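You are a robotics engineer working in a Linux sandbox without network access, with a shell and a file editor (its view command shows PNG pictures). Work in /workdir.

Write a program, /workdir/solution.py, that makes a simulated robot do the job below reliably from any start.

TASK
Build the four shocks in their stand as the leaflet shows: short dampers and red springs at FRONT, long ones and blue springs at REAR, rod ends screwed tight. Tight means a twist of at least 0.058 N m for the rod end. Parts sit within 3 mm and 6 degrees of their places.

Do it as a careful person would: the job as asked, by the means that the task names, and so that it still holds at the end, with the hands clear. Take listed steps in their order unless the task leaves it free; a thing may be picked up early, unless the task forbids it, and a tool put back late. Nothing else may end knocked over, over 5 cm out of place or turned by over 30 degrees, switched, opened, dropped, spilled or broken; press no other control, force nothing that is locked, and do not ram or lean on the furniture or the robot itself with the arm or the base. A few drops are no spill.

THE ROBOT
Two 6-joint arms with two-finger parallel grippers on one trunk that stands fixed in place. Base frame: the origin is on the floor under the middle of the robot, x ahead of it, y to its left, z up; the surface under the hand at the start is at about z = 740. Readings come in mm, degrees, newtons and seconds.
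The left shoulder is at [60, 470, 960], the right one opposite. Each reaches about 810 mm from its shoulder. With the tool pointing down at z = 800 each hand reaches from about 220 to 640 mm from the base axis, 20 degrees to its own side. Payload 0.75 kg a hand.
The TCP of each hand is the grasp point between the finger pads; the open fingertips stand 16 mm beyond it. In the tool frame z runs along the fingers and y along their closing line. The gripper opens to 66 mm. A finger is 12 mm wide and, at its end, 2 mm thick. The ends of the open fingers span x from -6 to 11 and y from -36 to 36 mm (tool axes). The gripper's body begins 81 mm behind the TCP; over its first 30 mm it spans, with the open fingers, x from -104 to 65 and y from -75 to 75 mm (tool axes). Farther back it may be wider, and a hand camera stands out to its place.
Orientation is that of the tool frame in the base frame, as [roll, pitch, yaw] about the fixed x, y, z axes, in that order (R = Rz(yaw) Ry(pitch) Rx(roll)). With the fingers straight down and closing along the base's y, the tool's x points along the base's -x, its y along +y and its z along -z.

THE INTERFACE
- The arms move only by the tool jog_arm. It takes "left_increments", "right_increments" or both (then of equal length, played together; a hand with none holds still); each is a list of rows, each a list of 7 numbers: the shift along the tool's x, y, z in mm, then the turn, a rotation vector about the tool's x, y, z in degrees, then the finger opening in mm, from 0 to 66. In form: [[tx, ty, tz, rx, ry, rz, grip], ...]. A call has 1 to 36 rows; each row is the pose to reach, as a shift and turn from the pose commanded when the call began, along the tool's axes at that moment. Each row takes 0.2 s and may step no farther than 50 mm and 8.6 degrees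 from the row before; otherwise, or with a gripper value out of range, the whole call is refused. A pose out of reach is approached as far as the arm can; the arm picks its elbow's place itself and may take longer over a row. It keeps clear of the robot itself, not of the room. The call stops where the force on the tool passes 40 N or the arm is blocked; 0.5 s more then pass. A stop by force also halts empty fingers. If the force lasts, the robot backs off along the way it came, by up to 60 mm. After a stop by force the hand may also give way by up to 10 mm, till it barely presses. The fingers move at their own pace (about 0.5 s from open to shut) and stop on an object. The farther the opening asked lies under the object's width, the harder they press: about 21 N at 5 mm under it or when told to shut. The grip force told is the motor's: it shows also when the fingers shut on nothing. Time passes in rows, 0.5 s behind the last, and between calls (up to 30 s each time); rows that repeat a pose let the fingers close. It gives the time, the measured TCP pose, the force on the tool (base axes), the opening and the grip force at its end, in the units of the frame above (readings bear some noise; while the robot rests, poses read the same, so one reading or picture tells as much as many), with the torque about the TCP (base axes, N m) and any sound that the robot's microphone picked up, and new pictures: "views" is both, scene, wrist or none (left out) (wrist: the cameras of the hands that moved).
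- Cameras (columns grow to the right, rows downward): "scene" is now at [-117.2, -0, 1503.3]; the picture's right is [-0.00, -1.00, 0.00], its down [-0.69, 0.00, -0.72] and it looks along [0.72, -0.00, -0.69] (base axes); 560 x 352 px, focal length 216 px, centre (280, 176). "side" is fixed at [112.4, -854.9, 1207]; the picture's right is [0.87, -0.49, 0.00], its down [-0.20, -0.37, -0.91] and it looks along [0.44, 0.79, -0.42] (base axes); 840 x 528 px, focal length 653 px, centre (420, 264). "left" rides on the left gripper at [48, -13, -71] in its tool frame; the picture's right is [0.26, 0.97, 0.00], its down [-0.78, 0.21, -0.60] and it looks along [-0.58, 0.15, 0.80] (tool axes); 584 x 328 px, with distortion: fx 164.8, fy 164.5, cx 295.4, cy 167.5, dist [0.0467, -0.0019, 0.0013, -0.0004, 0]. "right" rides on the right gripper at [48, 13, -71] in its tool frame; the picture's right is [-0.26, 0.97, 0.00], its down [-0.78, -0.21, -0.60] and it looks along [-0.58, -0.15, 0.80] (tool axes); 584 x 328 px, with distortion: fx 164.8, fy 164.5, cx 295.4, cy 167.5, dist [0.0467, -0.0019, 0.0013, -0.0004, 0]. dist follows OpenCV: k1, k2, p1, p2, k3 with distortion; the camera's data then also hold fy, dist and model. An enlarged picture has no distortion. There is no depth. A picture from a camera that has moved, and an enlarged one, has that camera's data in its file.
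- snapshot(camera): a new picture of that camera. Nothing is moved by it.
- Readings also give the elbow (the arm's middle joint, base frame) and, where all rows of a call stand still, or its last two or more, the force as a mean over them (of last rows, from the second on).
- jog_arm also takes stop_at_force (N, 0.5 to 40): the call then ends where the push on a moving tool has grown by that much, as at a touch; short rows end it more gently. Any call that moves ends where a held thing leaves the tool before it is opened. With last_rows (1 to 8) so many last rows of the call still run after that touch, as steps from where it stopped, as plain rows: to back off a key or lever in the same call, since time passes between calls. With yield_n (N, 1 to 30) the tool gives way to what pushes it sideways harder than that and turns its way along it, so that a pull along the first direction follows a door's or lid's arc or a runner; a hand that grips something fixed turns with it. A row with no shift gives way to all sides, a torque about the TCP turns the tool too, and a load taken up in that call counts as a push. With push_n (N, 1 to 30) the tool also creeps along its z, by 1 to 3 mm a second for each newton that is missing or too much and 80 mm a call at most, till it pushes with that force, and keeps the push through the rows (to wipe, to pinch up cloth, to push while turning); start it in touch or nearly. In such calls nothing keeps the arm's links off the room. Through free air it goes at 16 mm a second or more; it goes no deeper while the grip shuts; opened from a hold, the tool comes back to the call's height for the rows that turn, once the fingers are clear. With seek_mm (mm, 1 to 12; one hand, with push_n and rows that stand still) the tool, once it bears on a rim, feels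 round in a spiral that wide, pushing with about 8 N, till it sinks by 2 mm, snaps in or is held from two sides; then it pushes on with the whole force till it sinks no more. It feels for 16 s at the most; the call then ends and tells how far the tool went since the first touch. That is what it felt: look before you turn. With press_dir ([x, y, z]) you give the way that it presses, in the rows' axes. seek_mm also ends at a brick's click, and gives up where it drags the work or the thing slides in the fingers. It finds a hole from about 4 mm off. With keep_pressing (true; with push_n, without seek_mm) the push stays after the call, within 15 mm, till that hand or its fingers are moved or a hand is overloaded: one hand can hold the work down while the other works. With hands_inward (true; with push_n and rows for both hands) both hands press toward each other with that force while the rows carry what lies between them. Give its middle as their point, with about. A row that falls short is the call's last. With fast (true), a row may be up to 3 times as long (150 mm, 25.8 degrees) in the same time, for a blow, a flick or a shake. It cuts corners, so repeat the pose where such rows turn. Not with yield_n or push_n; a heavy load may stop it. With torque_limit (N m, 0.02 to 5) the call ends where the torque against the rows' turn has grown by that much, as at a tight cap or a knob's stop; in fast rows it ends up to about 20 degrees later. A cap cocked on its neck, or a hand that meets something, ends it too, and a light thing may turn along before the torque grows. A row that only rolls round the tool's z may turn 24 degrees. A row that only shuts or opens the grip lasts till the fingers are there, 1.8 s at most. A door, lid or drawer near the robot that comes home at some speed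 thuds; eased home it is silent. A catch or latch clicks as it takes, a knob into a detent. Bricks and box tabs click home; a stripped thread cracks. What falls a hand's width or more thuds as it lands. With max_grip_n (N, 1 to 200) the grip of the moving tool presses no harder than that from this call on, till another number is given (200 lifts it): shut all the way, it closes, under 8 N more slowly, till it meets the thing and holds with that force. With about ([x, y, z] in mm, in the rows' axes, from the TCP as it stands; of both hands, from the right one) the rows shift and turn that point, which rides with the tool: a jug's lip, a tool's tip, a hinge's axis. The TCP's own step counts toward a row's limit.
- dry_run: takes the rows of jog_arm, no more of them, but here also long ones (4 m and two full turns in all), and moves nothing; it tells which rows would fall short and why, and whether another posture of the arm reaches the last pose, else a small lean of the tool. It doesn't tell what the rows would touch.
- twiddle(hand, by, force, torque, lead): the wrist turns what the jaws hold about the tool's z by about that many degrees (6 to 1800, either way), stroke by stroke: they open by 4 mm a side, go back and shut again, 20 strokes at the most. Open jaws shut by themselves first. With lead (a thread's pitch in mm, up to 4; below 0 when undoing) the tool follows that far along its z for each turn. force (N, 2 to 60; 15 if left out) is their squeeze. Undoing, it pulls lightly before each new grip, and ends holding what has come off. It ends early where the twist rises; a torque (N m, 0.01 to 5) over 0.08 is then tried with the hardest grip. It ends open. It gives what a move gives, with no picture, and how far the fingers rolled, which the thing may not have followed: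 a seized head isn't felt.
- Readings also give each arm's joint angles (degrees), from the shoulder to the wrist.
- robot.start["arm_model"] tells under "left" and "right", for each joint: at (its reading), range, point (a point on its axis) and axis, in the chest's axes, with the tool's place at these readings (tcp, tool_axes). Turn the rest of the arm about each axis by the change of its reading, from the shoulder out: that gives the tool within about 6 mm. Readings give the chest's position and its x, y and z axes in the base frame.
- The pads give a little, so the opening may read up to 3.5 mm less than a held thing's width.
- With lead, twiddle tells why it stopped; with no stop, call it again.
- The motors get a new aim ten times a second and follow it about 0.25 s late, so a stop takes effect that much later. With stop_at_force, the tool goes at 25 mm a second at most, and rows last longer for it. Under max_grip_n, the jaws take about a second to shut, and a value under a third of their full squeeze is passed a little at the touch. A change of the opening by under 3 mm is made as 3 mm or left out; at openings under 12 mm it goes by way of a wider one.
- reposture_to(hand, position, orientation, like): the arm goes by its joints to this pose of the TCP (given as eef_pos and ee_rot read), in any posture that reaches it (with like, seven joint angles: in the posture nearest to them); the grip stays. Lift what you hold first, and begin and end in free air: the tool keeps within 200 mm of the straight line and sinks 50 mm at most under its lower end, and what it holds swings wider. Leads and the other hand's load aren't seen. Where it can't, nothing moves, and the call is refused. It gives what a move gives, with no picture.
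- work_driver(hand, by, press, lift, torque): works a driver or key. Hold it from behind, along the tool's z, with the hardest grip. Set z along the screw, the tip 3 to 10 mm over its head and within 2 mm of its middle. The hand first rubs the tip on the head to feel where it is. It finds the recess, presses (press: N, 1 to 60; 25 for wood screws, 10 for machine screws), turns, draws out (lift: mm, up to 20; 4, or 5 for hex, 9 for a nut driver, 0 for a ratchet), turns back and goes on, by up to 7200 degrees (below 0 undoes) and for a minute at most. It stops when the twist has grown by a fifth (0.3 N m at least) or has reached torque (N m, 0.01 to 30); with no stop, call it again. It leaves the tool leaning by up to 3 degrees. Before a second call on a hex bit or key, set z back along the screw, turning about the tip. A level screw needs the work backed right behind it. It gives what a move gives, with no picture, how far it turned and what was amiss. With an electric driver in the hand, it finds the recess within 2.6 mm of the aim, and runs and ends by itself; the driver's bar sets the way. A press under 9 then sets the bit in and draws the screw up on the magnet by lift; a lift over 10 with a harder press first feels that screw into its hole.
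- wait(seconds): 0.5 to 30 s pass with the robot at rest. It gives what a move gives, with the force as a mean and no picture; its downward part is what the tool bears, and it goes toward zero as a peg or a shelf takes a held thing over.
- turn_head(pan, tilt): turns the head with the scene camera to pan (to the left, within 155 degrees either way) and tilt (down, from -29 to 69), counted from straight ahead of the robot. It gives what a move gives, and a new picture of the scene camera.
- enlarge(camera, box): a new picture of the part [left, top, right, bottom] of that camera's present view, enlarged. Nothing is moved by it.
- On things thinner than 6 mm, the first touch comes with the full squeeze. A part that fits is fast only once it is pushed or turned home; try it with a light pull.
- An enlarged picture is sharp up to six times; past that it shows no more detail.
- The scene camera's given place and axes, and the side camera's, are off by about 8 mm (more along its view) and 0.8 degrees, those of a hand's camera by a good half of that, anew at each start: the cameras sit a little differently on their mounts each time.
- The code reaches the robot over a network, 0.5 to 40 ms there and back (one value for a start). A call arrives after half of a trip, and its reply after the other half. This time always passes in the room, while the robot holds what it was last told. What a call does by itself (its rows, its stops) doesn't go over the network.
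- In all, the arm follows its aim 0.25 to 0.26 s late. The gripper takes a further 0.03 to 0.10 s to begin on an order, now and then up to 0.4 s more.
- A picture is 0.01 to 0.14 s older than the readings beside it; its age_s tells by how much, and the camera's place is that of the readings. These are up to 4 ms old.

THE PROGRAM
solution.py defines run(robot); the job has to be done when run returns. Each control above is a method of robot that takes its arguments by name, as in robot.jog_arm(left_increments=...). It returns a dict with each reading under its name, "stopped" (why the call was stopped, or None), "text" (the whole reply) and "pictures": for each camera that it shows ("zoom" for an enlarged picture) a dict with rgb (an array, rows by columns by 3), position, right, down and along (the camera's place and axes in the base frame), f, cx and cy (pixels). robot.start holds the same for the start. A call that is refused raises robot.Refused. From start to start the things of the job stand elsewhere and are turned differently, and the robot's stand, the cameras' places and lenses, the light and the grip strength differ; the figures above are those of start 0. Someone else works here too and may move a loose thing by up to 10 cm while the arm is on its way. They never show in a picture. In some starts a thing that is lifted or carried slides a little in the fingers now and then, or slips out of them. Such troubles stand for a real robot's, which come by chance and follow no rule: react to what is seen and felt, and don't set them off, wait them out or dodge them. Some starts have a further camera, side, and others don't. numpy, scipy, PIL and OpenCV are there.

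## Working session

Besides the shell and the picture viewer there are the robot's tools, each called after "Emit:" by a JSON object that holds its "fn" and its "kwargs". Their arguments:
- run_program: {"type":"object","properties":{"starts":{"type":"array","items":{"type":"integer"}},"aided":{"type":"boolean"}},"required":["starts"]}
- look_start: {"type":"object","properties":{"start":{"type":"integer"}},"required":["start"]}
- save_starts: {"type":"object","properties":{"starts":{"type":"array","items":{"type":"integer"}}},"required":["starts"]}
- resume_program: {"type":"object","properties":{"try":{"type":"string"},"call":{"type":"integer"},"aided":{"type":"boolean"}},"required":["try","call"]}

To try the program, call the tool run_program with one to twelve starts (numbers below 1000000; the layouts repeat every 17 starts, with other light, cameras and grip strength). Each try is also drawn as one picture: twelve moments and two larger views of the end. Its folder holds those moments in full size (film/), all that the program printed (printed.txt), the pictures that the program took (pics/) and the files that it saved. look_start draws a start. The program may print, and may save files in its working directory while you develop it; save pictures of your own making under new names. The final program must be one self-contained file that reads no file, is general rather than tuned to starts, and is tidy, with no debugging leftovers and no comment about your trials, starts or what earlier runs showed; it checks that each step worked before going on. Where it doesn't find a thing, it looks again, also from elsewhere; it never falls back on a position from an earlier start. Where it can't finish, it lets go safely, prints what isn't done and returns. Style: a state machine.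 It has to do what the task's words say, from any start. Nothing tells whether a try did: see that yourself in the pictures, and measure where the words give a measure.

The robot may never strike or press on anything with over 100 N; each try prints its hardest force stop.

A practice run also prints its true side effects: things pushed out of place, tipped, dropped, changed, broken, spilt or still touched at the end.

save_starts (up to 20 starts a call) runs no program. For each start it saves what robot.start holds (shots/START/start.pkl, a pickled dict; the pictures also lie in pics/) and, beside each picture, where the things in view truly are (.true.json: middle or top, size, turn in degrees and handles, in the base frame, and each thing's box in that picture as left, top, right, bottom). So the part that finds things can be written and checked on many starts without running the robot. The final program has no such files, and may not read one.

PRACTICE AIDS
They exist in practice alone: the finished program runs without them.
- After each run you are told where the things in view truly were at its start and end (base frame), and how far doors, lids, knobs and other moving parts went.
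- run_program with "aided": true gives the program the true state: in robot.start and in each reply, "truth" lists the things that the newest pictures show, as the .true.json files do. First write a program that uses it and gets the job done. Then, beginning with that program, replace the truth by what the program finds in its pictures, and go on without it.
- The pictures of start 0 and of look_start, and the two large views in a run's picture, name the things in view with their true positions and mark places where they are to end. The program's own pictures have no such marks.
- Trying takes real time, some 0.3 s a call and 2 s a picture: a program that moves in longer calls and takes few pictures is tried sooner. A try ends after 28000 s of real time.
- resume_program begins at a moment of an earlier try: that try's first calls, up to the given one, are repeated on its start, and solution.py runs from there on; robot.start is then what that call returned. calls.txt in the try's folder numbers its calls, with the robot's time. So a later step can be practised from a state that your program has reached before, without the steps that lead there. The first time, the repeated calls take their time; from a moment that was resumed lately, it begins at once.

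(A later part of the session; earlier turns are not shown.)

View /workdir/v/side0.png

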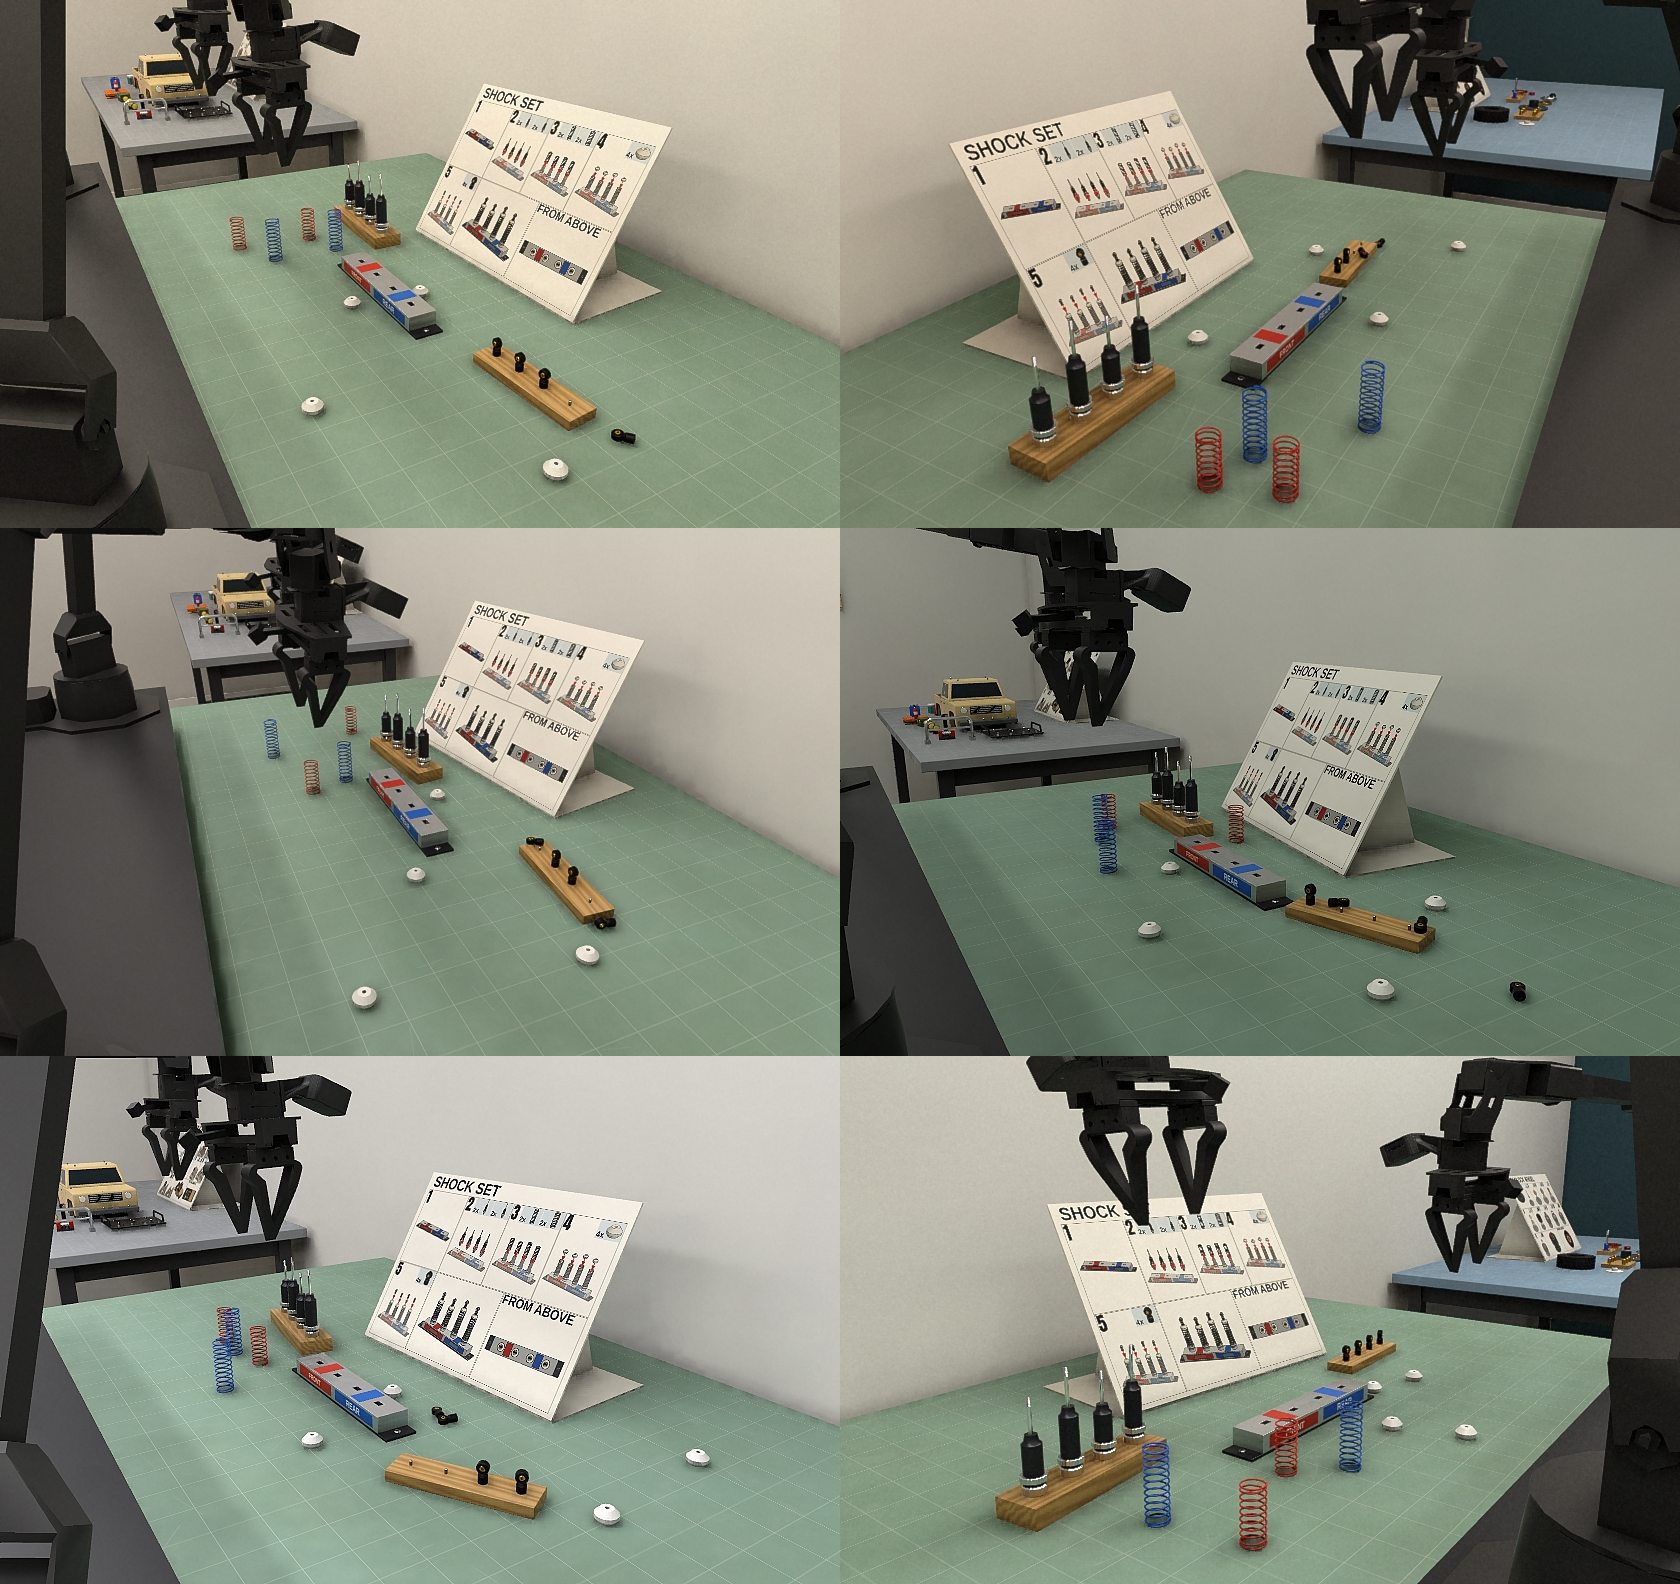

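View /workdir/v/side6.png

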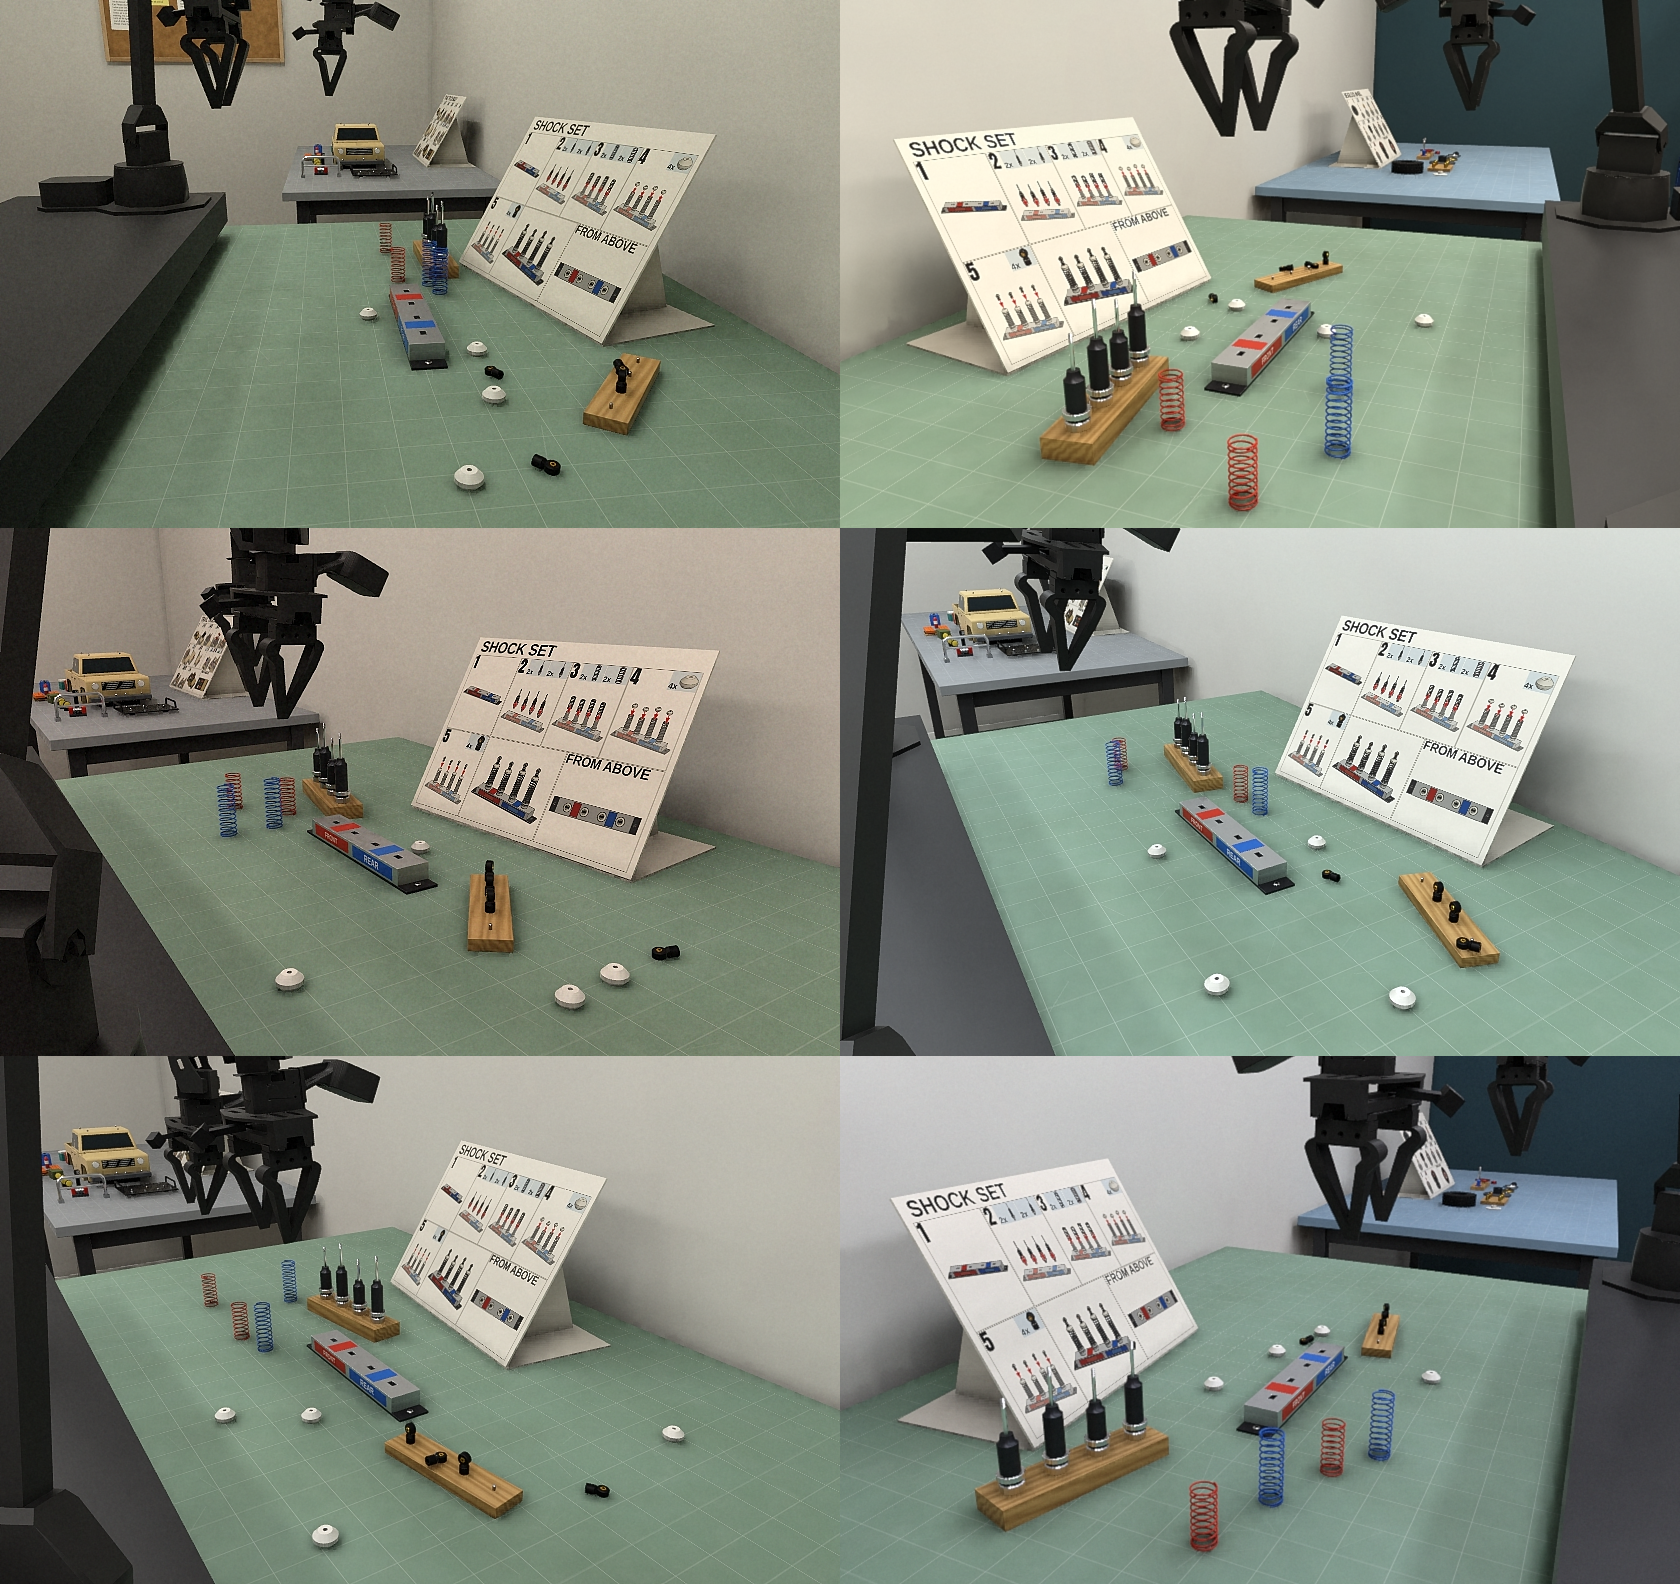

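```bash
cd /workdir; cat > solution.py <<'E'
import numpy as np
from PIL import Image
def run(robot):
    def z(cam, box, name):
        r = robot.enlarge(camera=cam, box=box)
        p = r['pictures']['zoom']
        print(name, p['rgb'].shape, {k:v for k,v in p.items() if k!='rgb'})
        Image.fromarray(p['rgb']).save(name+'.png')
        return r
    r=z('side',[410,80,680,330],'leaf')
    print(r['text']); print(r.keys())
    z('side',[300,150,440,250],'damp')
    z('side',[325,245,455,345],'stand')
    z('side',[470,330,610,430],'rods')
    z('side',[530,410,650,490],'cup')
    z('side',[220,195,350,270],'spr')
    z('scene',[230,105,340,175],'sleaf')
    z('scene',[190,150,400,250],'sall')
    z('right',[270,195,430,328],'rleaf')
    print(robot.start.get('truth'))
E
```

```text
(no output)
```

Emit:
{"fn": "run_program", "kwargs": {"starts": [0], "aided": true}}

```text
start 0: the program ran to its end; ended at 2 s after 9 calls; force stops 0; side effects: none; picture: runs/002_start0/film.png
truly, at the start (base frame, mm): short damper middle [596.0, 191.0, 801.0], turned -100.0 degrees; red spring middle [484.0, 225.0, 769.0], turned -122.0 degrees; spring cup middle [481.0, -481.0, 747.0], turned -16.0 degrees; short damper middle [597.0, 287.0, 801.0], turned -93.0 degrees; red spring middle [359.0, 242.0, 769.0], turned -51.0 degrees; spring cup middle [553.0, -74.0, 747.0], turned 103.0 degrees; long damper middle [596.0, 239.0, 809.0], turned -86.0 degrees; blue spring middle [400.0, 164.0, 777.0], turned 67.0 degrees; spring cup middle [305.0, -265.0, 747.0], turned -77.0 degrees; long damper middle [595.0, 143.0, 809.0], turned -79.0 degrees; blue spring middle [509.0, 155.0, 777.0], turned 105.0 degrees; spring cup middle [447.0, -57.0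, 747.0], turned -5.0 degrees; rod end middle [545.0, -289.0, 766.0], turned -97.0 degrees; rod end middle [549.0, -331.0, 766.0], turned -87.0 degrees; rod end middle [553.0, -372.0, 766.0], turned -77.0 degrees; rod end middle [579.0, -476.0, 745.0], turned -148.0 degrees
truly, at the end (base frame, mm): short damper middle [596.0, 191.0, 801.0], turned -100.0 degrees; red spring middle [484.0, 225.0, 769.0], turned -122.0 degrees; spring cup middle [481.0, -481.0, 747.0], turned -16.0 degrees; short damper middle [597.0, 287.0, 801.0], turned -93.0 degrees; red spring middle [359.0, 242.0, 769.0], turned -51.0 degrees; spring cup middle [553.0, -74.0, 747.0], turned 103.0 degrees; long damper middle [596.0, 239.0, 809.0], turned -86.0 degrees; blue spring middle [400.0, 164.0, 777.0], turned 67.0 degrees; spring cup middle [305.0, -265.0, 747.0], turned -77.0 degrees; long damper middle [595.0, 143.0, 809.0], turned -79.0 degrees; blue spring middle [509.0, 155.0, 777.0], turned 105.0 degrees; spring cup middle [447.0, -57.0, 747.0], turned -5.0 degrees; rod end middle [545.0, -289.0, 766.0], turned -97.0 degrees; rod end middle [549.0, -331.0, 766.0], turned -87.0 degrees; rod end middle [553.0, -372.0, 766.0], turned -77.0 degrees; rod end middle [579.0, -476.0, 745.0], turned -148.0 degrees
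af (327, 584, 3) {'position': array([ 289. ,  -97. , 1080.7]), 'right': array([ 0.2553,  0.9668, -0.0106]), 'down': array([ 0.7785, -0.199 ,  0.5952]), 'along': array([ 0.5733, -0.1602, -0.8035]), 'f': 423.5, 'cx': 156.3, 'cy': -68.6, 'age_s': 0.048}
[{'name': 'short damper', 'centre': [596.0, 191.0, 801.0], 'size': [26.0, 26.0, 108.0], 'yaw': -100.0, 'tilt': 0, 'foot_top_z': [747.0, 855.0]}, {'name': 'red spring', 'centre': [484.0, 225.0, 769.0], 'size': [25.0, 25.0, 58.0], 'yaw': -122.0, 'tilt': 0, 'foot_top_z': [740.0, 798.0]}, {'name': 'spring cup', 'centre': [481.0, -481.0, 747.0], 'size': [25.0, 25.0, 14.0], 'yaw': -16.0, 'tilt': 0, 'foot_top_z': [740.0, 754.0]}, {'name': 'short damper', 'centre': [597.0, 287.0, 801.0], 'size': [26.0, 26.0, 108.0], 'yaw': -93.0, 'tilt': 0, 'foot_top_z': [747.0, 855.0]}, {'name': 'red spring', 'centre': [359.0, 242.0, 769.0], 'size': [25.0, 25.0, 58.0], 'yaw': -51.0, 'tilt': 0, 'foot_top_z': [740.0, 798.0]}, {'name': 'spring cup', 'centre': [553.0, -74.0, 747.0], 'size': [25.0, 25.0, 14.0], 'yaw': 103.0, 'tilt': 0, 'foot_top_z': [740.0, 754.0]}, {'name': 'long damper', 'centre': [596.0, 239.0, 809.0], 'size': [26.0, 26.0, 124.0], 'yaw': -86.0, 'tilt': 0, 'foot_top_z': [747.0, 871.0]}, {'name': 'blue spring', 'centre': [400.0, 164.0, 777.0], 'size': [25.0, 25.0, 74.0], 'yaw': 67.0, 'tilt': 0, 'foot_top_z': [740.0, 814.0]}, {'name': 'spring cup', 'centre': [305.0, -265.0, 747.0], 'size': [25.0, 25.0, 14.0], 'yaw': -77.0, 'tilt': 0, 'foot_top_z': [740.0, 754.0]}, {'name': 'long damper', 'centre': [595.0, 143.0, 809.0], 'size': [26.0, 26.0, 124.0], 'yaw': -79.0, 'tilt': 0, 'foot_top_z': [747.0, 871.0]}, {'name': 'blue spring', 'centre': [509.0, 155.0, 777.0], 'size': [25.0, 25.0, 74.0], 'yaw': 105.0, 'tilt': 0, 'foot_top_z': [740.0, 814.0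]}, {'name': 'spring cup', 'centre': [447.0, -57.0, 747.0], 'size': [25.0, 25.0, 14.0], 'yaw': -5.0, 'tilt': 0, 'foot_top_z': [740.0, 754.0]}, {'name': 'rod end', 'centre': [545.0, -289.0, 766.0], 'size': [14.0, 11.0, 25.0], 'yaw': -97.0, 'tilt': 0, 'foot_top_z': [754.0, 779.0]}, {'name': 'rod end', 'centre': [549.0, -331.0, 766.0], 'size': [14.0, 11.0, 25.0], 'yaw': -87.0, 'tilt': 0, 'foot_top_z': [754.0, 779.0]}, {'name': 'rod end', 'centre': [553.0, -372.0, 766.0], 'size': [14.0, 11.0, 25.0], 'yaw': -77.0, 'tilt': 0, 'foot_top_z': [754.0, 779.0]}, {'name': 'rod end', 'centre': [579.0, -476.0, 745.0], 'size': [14.0, 11.0, 25.0], 'yaw': -148.0, 'tilt': 95, 'foot_top_z': [738.0, 752.0]}]
```

```bash
cd /workdir; ls -R runs/002_start0; cat runs/002_start0/printed.txt | cut -c1-300 | head -50; cat runs/002_start0/calls.txt
```

```text
runs/002_start0:
calls.txt
cup.png
damp.png
film
film.png
leaf.png
pics
printed.txt
rleaf.png
rods.png
sall.png
sleaf.png
solution.py
spr.png
stand.png

runs/002_start0/film:
00_0s.png
01_0s.png
02_0s.png
03_0s.png
04_0s.png
05_0s.png
06_2s.png
07_2s.png
08_2s.png
09_2s.png
10_2s.png
11_2s.png

runs/002_start0/pics:
000_left.json
000_left.png
000_right.json
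000_right.png
000_scene.json
000_scene.png
000_side.json
000_side.png
001_zoom.json
001_zoom.png
002_zoom.json
002_zoom.png
003_zoom.json
003_zoom.png
004_zoom.json
004_zoom.png
005_zoom.json
005_zoom.png
006_zoom.json
006_zoom.png
007_zoom.json
007_zoom.png
008_zoom.json
008_zoom.png
009_zoom.json
009_zoom.png
leaf (528, 840, 3) {'position': array([ 112.4, -854.9, 1207. ]), 'right': array([ 0.8723, -0.489 ,  0.    ]), 'down': array([-0.2048, -0.3654, -0.9081]), 'along': array([ 0.444 ,  0.7921, -0.4188]), 'f': 1379.5, 'cx': 156.0, 'cy': 388.6, 'age_s': 0.077}
2.11 times; it has an f, cx and cy of its own
dict_keys(['stopped', 'text', '2.11 times; it has an f, cx and cy of its own', 'truth', 'pictures'])
damp (528, 840, 3) {'position': array([ 112.4, -854.9, 1207. ]), 'right': array([ 0.8723, -0.489 ,  0.    ]), 'down': array([-0.2048, -0.3654, -0.9081]), 'along': array([ 0.444 ,  0.7921, -0.4188]), 'f': 3448.7, 'cx': 684.0, 'cy': 601.9, 'age_s': 0.091}
stand (528, 840, 3) {'position': array([ 112.4, -854.9, 1207. ]), 'right': array([ 0.8723, -0.489 ,  0.    ]), 'down': array([-0.2048, -0.3654, -0.9081]), 'along': array([ 0.444 ,  0.7921, -0.4188]), 'f': 3448.7, 'cx': 578.4, 'cy': 100.3, 'age_s': 0.089}
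rods (528, 840, 3) {'position': array([ 112.4, -854.9, 1207. ]), 'right': array([ 0.8723, -0.489 ,  0.    ]), 'down': array([-0.2048, -0.3654, -0.9081]), 'along': array([ 0.444 ,  0.7921, -0.4188]), 'f': 3448.7, 'cx': -213.6, 'cy': -348.5, 'age_s': 0.031}
cup (528, 840, 3) {'position': array([ 112.4, -854.9, 1207. ]), 'right': array([ 0.8723, -0.489 ,  0.    ]), 'down': array([-0.2048, -0.3654, -0.9081]), 'along': array([ 0.444 ,  0.7921, -0.4188]), 'f': 4310.9, 'cx': -702.0, 'cy': -963.6, 'age_s': 0.095}
spr (528, 840, 3) {'position': array([ 112.4, -854.9, 1207. ]), 'right': array([ 0.8723, -0.489 ,  0.    ]), 'down': array([-0.2048, -0.3654, -0.9081]), 'along': array([ 0.444 ,  0.7921, -0.4188]), 'f': 4220.4, 'cx': 1292.3, 'cy': 467.5, 'age_s': 0.077}
sleaf (352, 560, 3) {'position': array([-117.2,   -0. , 1503.3]), 'right': array([-2.e-04, -1.e+00,  0.e+00]), 'down': array([-6.934e-01,  1.000e-04, -7.205e-01]), 'along': array([ 7.205e-01, -1.000e-04, -6.934e-01]), 'f': 1087.0, 'cx': 254.9, 'cy': 357.0, 'age_s': 0.045}
sall (352, 560, 3) {'position': array([-117.2,   -0. , 1503.3]), 'right': array([-2.e-04, -1.e+00,  0.e+00]), 'down': array([-6.934e-01,  1.000e-04, -7.205e-01]), 'along': array([ 7.205e-01, -1.000e-04, -6.934e-01]), 'f': 576.4, 'cx': 240.0, 'cy': 112.0, 'age_s': 0.049}
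rleaf (327, 584, 3) {'position': array([ 289. ,  -97. , 1080.7]), 'right': array([ 0.2553,  0.9668, -0.0106]), 'down': array([ 0.7785, -0.199 ,  0.5952]), 'along': array([ 0.5733, -0.1602, -0.8035]), 'f': 423.5, 'cx': 156.3, 'cy': -68.6, 'age_s': 0.048}
[{'name': 'short damper', 'centre': [596.0, 191.0, 801.0], 'size': [26.0, 26.0, 108.0], 'yaw': -100.0, 'tilt': 0, 'foot_top_z': [747.0, 855.0]}, {'name': 'red spring', 'centre': [484.0, 225.0, 769.0], 'size': [25.0, 25.0, 58.0], 'yaw': -122.0, 'tilt': 0, 'foot_top_z': [740.0, 798.0]}, {'name': 'spri
1 0.1 s enlarge
2 0.3 s enlarge
3 0.7 s enlarge
4 1.0 s enlarge
5 1.3 s enlarge
6 1.7 s enlarge
7 2.0 s enlarge
8 2.2 s enlarge
9 2.4 s enlarge
```

```bash
cd /workdir; cat > mont.py <<'E'
import sys
from PIL import Image, ImageDraw
def mont(files, out, cols=2, scale=1.0, label=True):
    ims=[Image.open(f).convert('RGB') for f in files]
    if scale!=1: ims=[i.resize((int(i.width*scale),int(i.height*scale)),Image.LANCZOS) for i in ims]
    w=max(i.width for i in ims); h=max(i.height for i in ims)
    rows=(len(ims)+cols-1)//cols
    M=Image.new('RGB',(w*cols,h*rows))
    for k,im in enumerate(ims):
        M.paste(im,((k%cols)*w,(k//cols)*h))
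        if label: ImageDraw.Draw(M).text(((k%cols)*w+3,(k//cols)*h+3),files[k].split('/')[-1],fill=(255,255,0))
    M.save(out)
if __name__=='__main__':
    mont(sys.argv[4:],sys.argv[1],int(sys.argv[2]),float(sys.argv[3]))
E
R=runs/002_start0; python3 mont.py v/a.png 2 1 $R/leaf.png $R/damp.png $R/stand.png $R/rods.png $R/cup.png $R/spr.png;  python3 mont.py v/b.png 2 1 $R/sleaf.png $R/sall.png $R/rleaf.png
```

```text
(no output)
```

View /workdir/v/a.png

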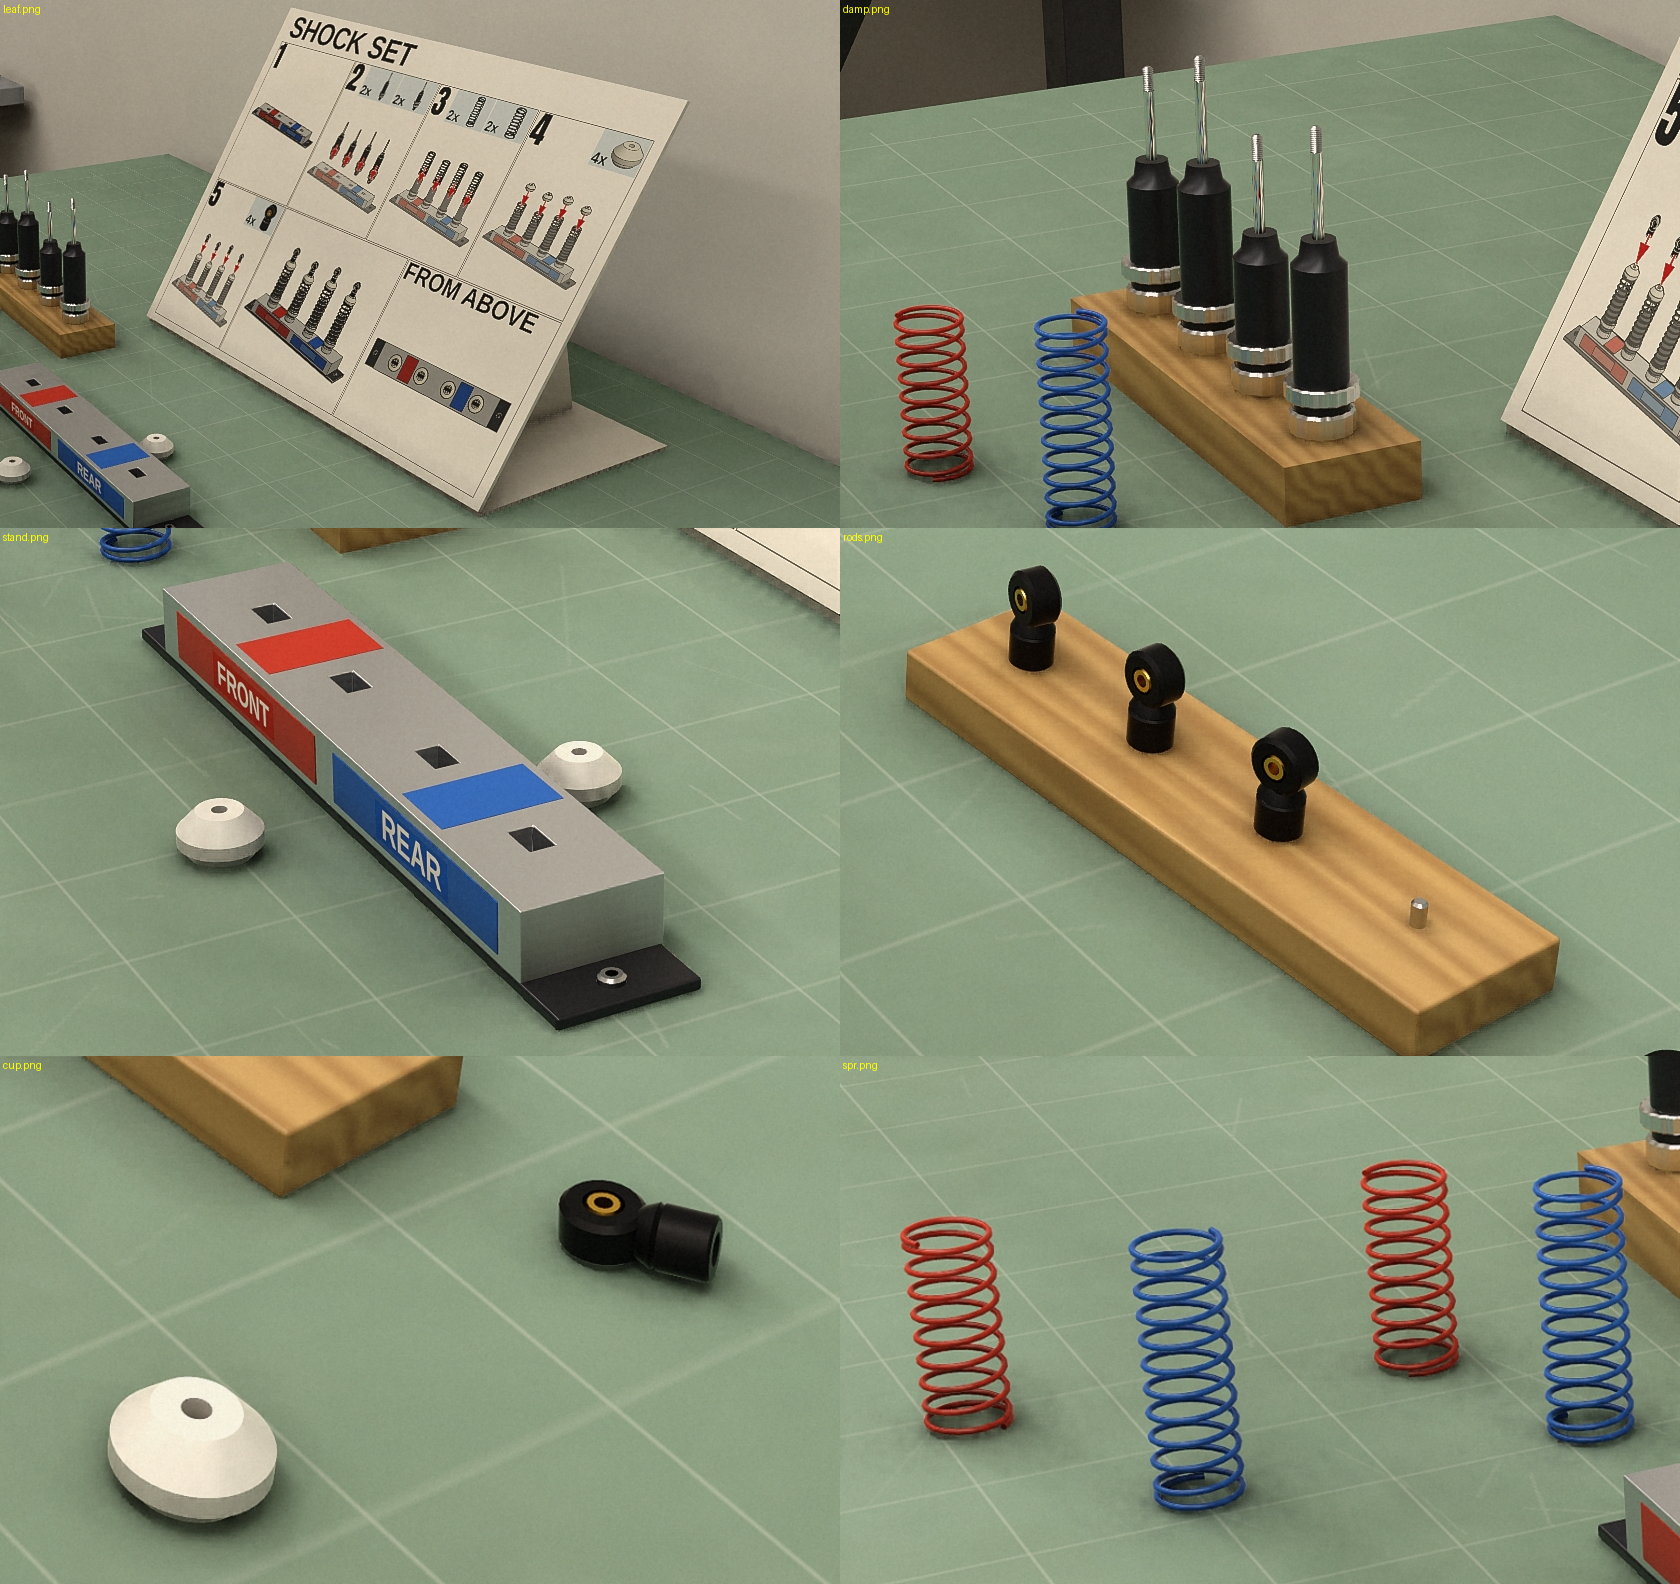

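View /workdir/v/b.png

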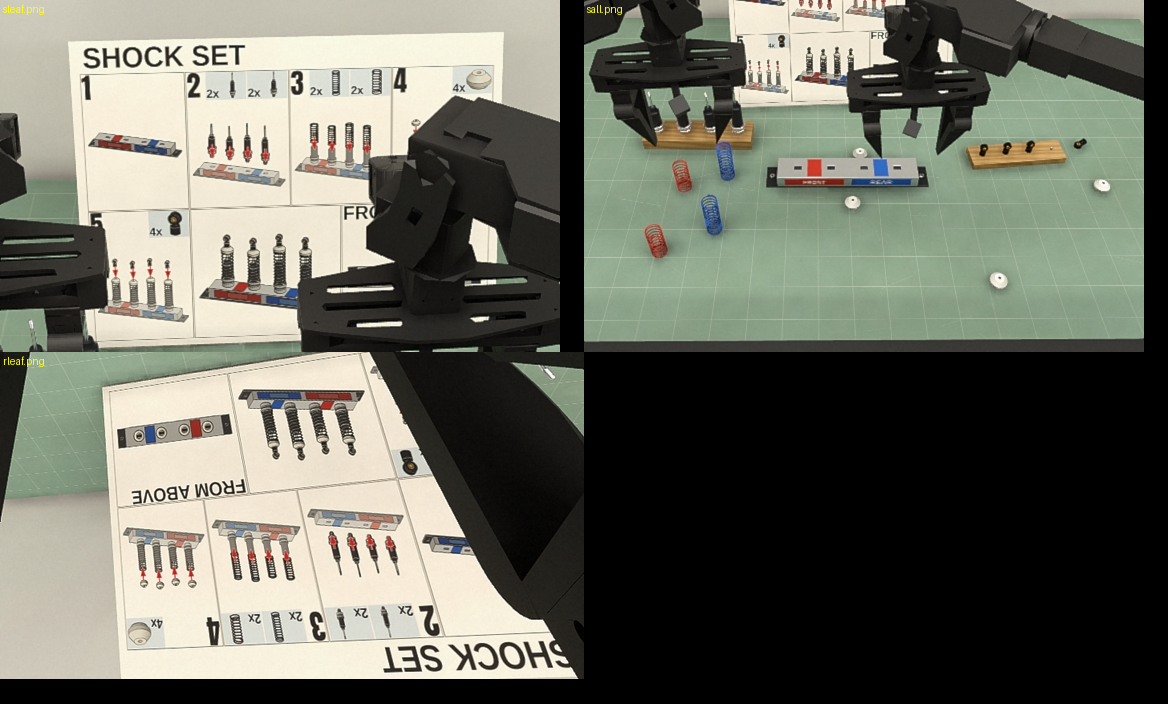

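```bash
cd /workdir; mkdir -p exp; cat > exp/base.py <<'E'
import numpy as np, pickle, time
from PIL import Image
from scipy.spatial.transform import Rotation as Rot
def rpy(a): return Rot.from_euler('xyz', a, degrees=True).as_matrix()
def rv(v): return Rot.from_rotvec(np.radians(v)).as_matrix()
def logr(R): return np.degrees(Rot.from_matrix(R).as_rotvec())
def Rz(a): return rv([0,0,a])
DOWN=np.diag([-1.,1,-1])
LOG=[]
class Arm:
    def __init__(s, robot, side):
        s.r=robot; s.side=side; s.read(robot.start); s.cp=s.p.copy(); s.cR=s.R.copy(); s.g=s.gap
    def read(s, r):
        s.p=np.array(r[s.side+'_eef_pos']); s.R=rpy(r[s.side+'_ee_rot']); s.q=np.array(r[s.side+'_joint angles']); s.f=np.array(r[s.side+'_contact_force']); s.gap=r[s.side+'_finger_gap']; s.last=r
    def row(s,p,R,g):
        return [float(x) for x in list(s.cR.T@(p-s.cp))+list(logr(s.cR.T@R))+[g]]
    def path(s, poses, **kw):
        rows=[s.row(*x) for x in poses]
        r=s.r.jog_arm(**{s.side+'_increments':rows},**kw)
        s.cp,s.cR,s.g=poses[-1]; s.cp=np.array(s.cp,float)
        s.read(r)
        LOG.append(dict(side=s.side,cp=s.cp.copy(),cR=s.cR.copy(),r={k:v for k,v in r.items() if k!='pictures'}))
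        return r
    def go(s,p,R=None,g=None,step=30,hold=0,**kw):
        p=np.array(p,float); R=s.cR if R is None else R; g=s.g if g is None else g
        w=logr(s.cR.T@R); n=int(max(1,np.ceil(np.linalg.norm(p-s.cp)/step),np.ceil(np.linalg.norm(w)/8)))
        P=[(s.cp+(p-s.cp)*k/n, s.cR@rv(w*k/n), g) for k in range(1,n+1)]+[(p,R,g)]*hold
        while len(P)>36:
            s.path(P[:36]); P=P[36:]
        return s.path(P,**kw)
    def show(s,t=''):
        print(t,s.side,'cmd',s.cp.round(1),'p-cmd',(s.p-s.cp).round(1),'rot',logr(s.R@s.cR.T).round(1),'q',s.q,'f',s.f,'gap',s.gap,s.last['stopped'],s.last['clock'])
E
cat exp/base.py > solution.py; cat >> solution.py <<'E'
def run(robot):
    A=Arm(robot,'right')
    t=time.time()
    r=A.go([480,-100,900],DOWN,views='wrist'); print(r['text']); A.show()
    A.go(A.cp); A.show('again')
    A.read(robot.wait(seconds=3)); A.show('wait')
    for ax in range(3):
        e=np.eye(3)[ax]
        for d in [1]*8+[-1]*16+[1]*8:
            A.go(A.cp+e*d*1.5); A.show('ax%d'%ax)
    print(time.time()-t)
    pickle.dump(LOG,open('log.pkl','wb'))
E
```

```text
(no output)
```

Emit:
{"fn": "run_program", "kwargs": {"starts": [0]}}

```text
start 0: the program ran to its end; ended at 77 s after 99 calls; force stops 0; side effects: none; picture: runs/003_start0/film.png
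truly, at the start (base frame, mm): short damper middle [596.0, 191.0, 801.0], turned -100.0 degrees; red spring middle [484.0, 225.0, 769.0], turned -122.0 degrees; spring cup middle [481.0, -481.0, 747.0], turned -16.0 degrees; short damper middle [597.0, 287.0, 801.0], turned -93.0 degrees; red spring middle [359.0, 242.0, 769.0], turned -51.0 degrees; spring cup middle [553.0, -74.0, 747.0], turned 103.0 degrees; long damper middle [596.0, 239.0, 809.0], turned -86.0 degrees; blue spring middle [400.0, 164.0, 777.0], turned 67.0 degrees; spring cup middle [305.0, -265.0, 747.0], turned -77.0 degrees; long damper middle [595.0, 143.0, 809.0], turned -79.0 degrees; blue spring middle [509.0, 155.0, 777.0], turned 105.0 degrees; spring cup middle [447.0, -57.0, 747.0], turned -5.0 degrees; rod end middle [545.0, -289.0, 766.0], turned -97.0 degrees; rod end middle [549.0, -331.0, 766.0], turned -87.0 degrees; rod end middle [553.0, -372.0, 766.0], turned -77.0 degrees; rod end middle [579.0, -476.0, 745.0], turned -148.0 degrees
truly, at the end (base frame, mm): short damper middle [596.0, 191.0, 801.0], turned -100.0 degrees; red spring middle [484.0, 225.0, 769.0], turned -122.0 degrees; spring cup middle [481.0, -481.0, 747.0], turned -16.0 degrees; short damper middle [597.0, 287.0, 801.0], turned -93.0 degrees; red spring middle [359.0, 242.0, 769.0], turned -51.0 degrees; spring cup middle [553.0, -74.0, 747.0], turned 103.0 degrees; long damper middle [596.0, 239.0, 809.0], turned -86.0 degrees; blue spring middle [400.0, 164.0, 777.0], turned 67.0 degrees; spring cup middle [305.0, -265.0, 747.0], turned -77.0 degrees; long damper middle [595.0, 143.0, 809.0], turned -79.0 degrees; blue spring middle [509.0, 155.0, 777.0], turned 105.0 degrees; spring cup middle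 [447.0, -57.0, 747.0], turned -5.0 degrees; rod end middle [545.0, -289.0, 766.0], turned -97.0 degrees; rod end middle [549.0, -331.0, 766.0], turned -87.0 degrees; rod end middle [553.0, -372.0, 766.0], turned -77.0 degrees; rod end middle [579.0, -476.0, 745.0], turned -148.0 degrees
None 65.0
ax2 right cmd [ 480.  -100.   898.5] p-cmd [0.8 0.8 4.1] rot [ 0.4 -0.2  0. ] q [41.3 47.1  0.  46.4  0.2 86.2 41.3] f [4.9 4.2 3.6] gap 66.0 None 65.8
ax2 right cmd [ 480. -100.  897.] p-cmd [0.7 0.8 3.7] rot [ 0.3 -0.1  0. ] q [41.3 47.1  0.  46.8  0.2 85.8 41.3] f [5.2 4.5 3.6] gap 66.0 None 66.5
ax2 right cmd [ 480.  -100.   895.5] p-cmd [-0.3 -0.2  0.5] rot [ 0.2  0.1 -0. ] q [41.3 47.1  0.  47.7  0.2 85.2 41.3] f [7.6 6.6 3.5] gap 66.0 None 67.2
ax2 right cmd [ 480. -100.  894.] p-cmd [-0.3  0.   1.2] rot [ 0.2 -0.  -0.1] q [41.3 47.1  0.  47.8  0.2 85.  41.3] f [2.  0.1 3.2] gap 66.0 None 68.0
ax2 right cmd [ 480.  -100.   892.5] p-cmd [-0.1  0.3  2.2] rot [ 0.2 -0.  -0.1] q [41.4 47.1  0.  47.9  0.2 84.8 41.4] f [6.8 4.7 4.1] gap 66.0 None 68.7
ax2 right cmd [ 480. -100.  891.] p-cmd [-0.1  0.4  3.6] rot [ 0.3 -0.1 -0.1] q [41.4 47.1  0.  47.9  0.2 84.8 41.4] f [-1.  -2.3  1.8] gap 66.0 None 69.4
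ax2 right cmd [ 480.  -100.   889.5] p-cmd [0.3 0.7 4.9] rot [ 0.3 -0.2 -0.1] q [41.4 47.1  0.  47.9  0.2 84.6 41.4] f [0.  0.  2.1] gap 66.0 None 70.2
ax2 right cmd [ 480. -100.  888.] p-cmd [0.6 1.2 6.1] rot [ 0.5 -0.3 -0.1] q [41.4 47.1  0.  47.9  0.2 84.4 41.4] f [-2.5 -1.   3.8] gap 66.0 None 70.9
ax2 right cmd [ 480.  -100.   889.5] p-cmd [0.6 1.3 4.4] rot [ 0.5 -0.3 -0.1] q [41.4 47.1  0.  48.   0.2 84.4 41.4] f [-6.3 -5.5  0.2] gap 66.0 None 71.6
ax2 right cmd [ 480. -100.  891.] p-cmd [0.6 1.2 2.8] rot [ 0.4 -0.3 -0.1] q [41.4 47.2  0.  47.9  0.2 84.4 41.4] f [-8.5 -7.7 -1.7] gap 66.0 None 72.4
ax2 right cmd [ 480.  -100.   892.5] p-cmd [0.3 1.  1.2] rot [ 0.4 -0.2 -0.1] q [41.4 47.2  0.  47.9  0.2 84.6 41.4] f [-4.1 -3.9 -0.6] gap 66.0 None 73.1
ax2 right cmd [ 480. -100.  894.] p-cmd [-0.3  0.5 -0.1] rot [ 0.2 -0.  -0.1] q [41.4 47.2  0.  47.9  0.2 84.8 41.4] f [-2.3 -3.2 -0.4] gap 66.0 None 73.8
ax2 right cmd [ 480.  -100.   895.5] p-cmd [-1.1 -0.3 -1. ] rot [ 0.   0.2 -0.1] q [41.4 47.2  0.  47.8  0.2 85.2 41.4] f [-13.2 -12.3  -4. ] gap 66.0 None 74.6
ax2 right cmd [ 480. -100.  897.] p-cmd [-0.6  0.  -0.2] rot [ 0.1  0.1 -0.1] q [41.4 47.2  0.  47.4  0.2 85.5 41.4] f [-13.8 -11.7  -4. ] gap 66.0 None 75.3
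ax2 right cmd [ 480.  -100.   898.5] p-cmd [-0.6  0.  -1.3] rot [ 0.1  0.2 -0.1] q [41.4 47.2  0.  47.3  0.2 85.6 41.4] f [-5.3 -4.5 -1.1] gap 66.0 None 76.0
ax2 right cmd [ 480. -100.  900.] p-cmd [-0.9 -0.2 -2.8] rot [ 0.   0.2 -0.1] q [41.4 47.2  0.  47.3  0.2 85.8 41.4] f [-6.9 -6.3 -2. ] gap 66.0 None 76.8
24.211030960083008
```

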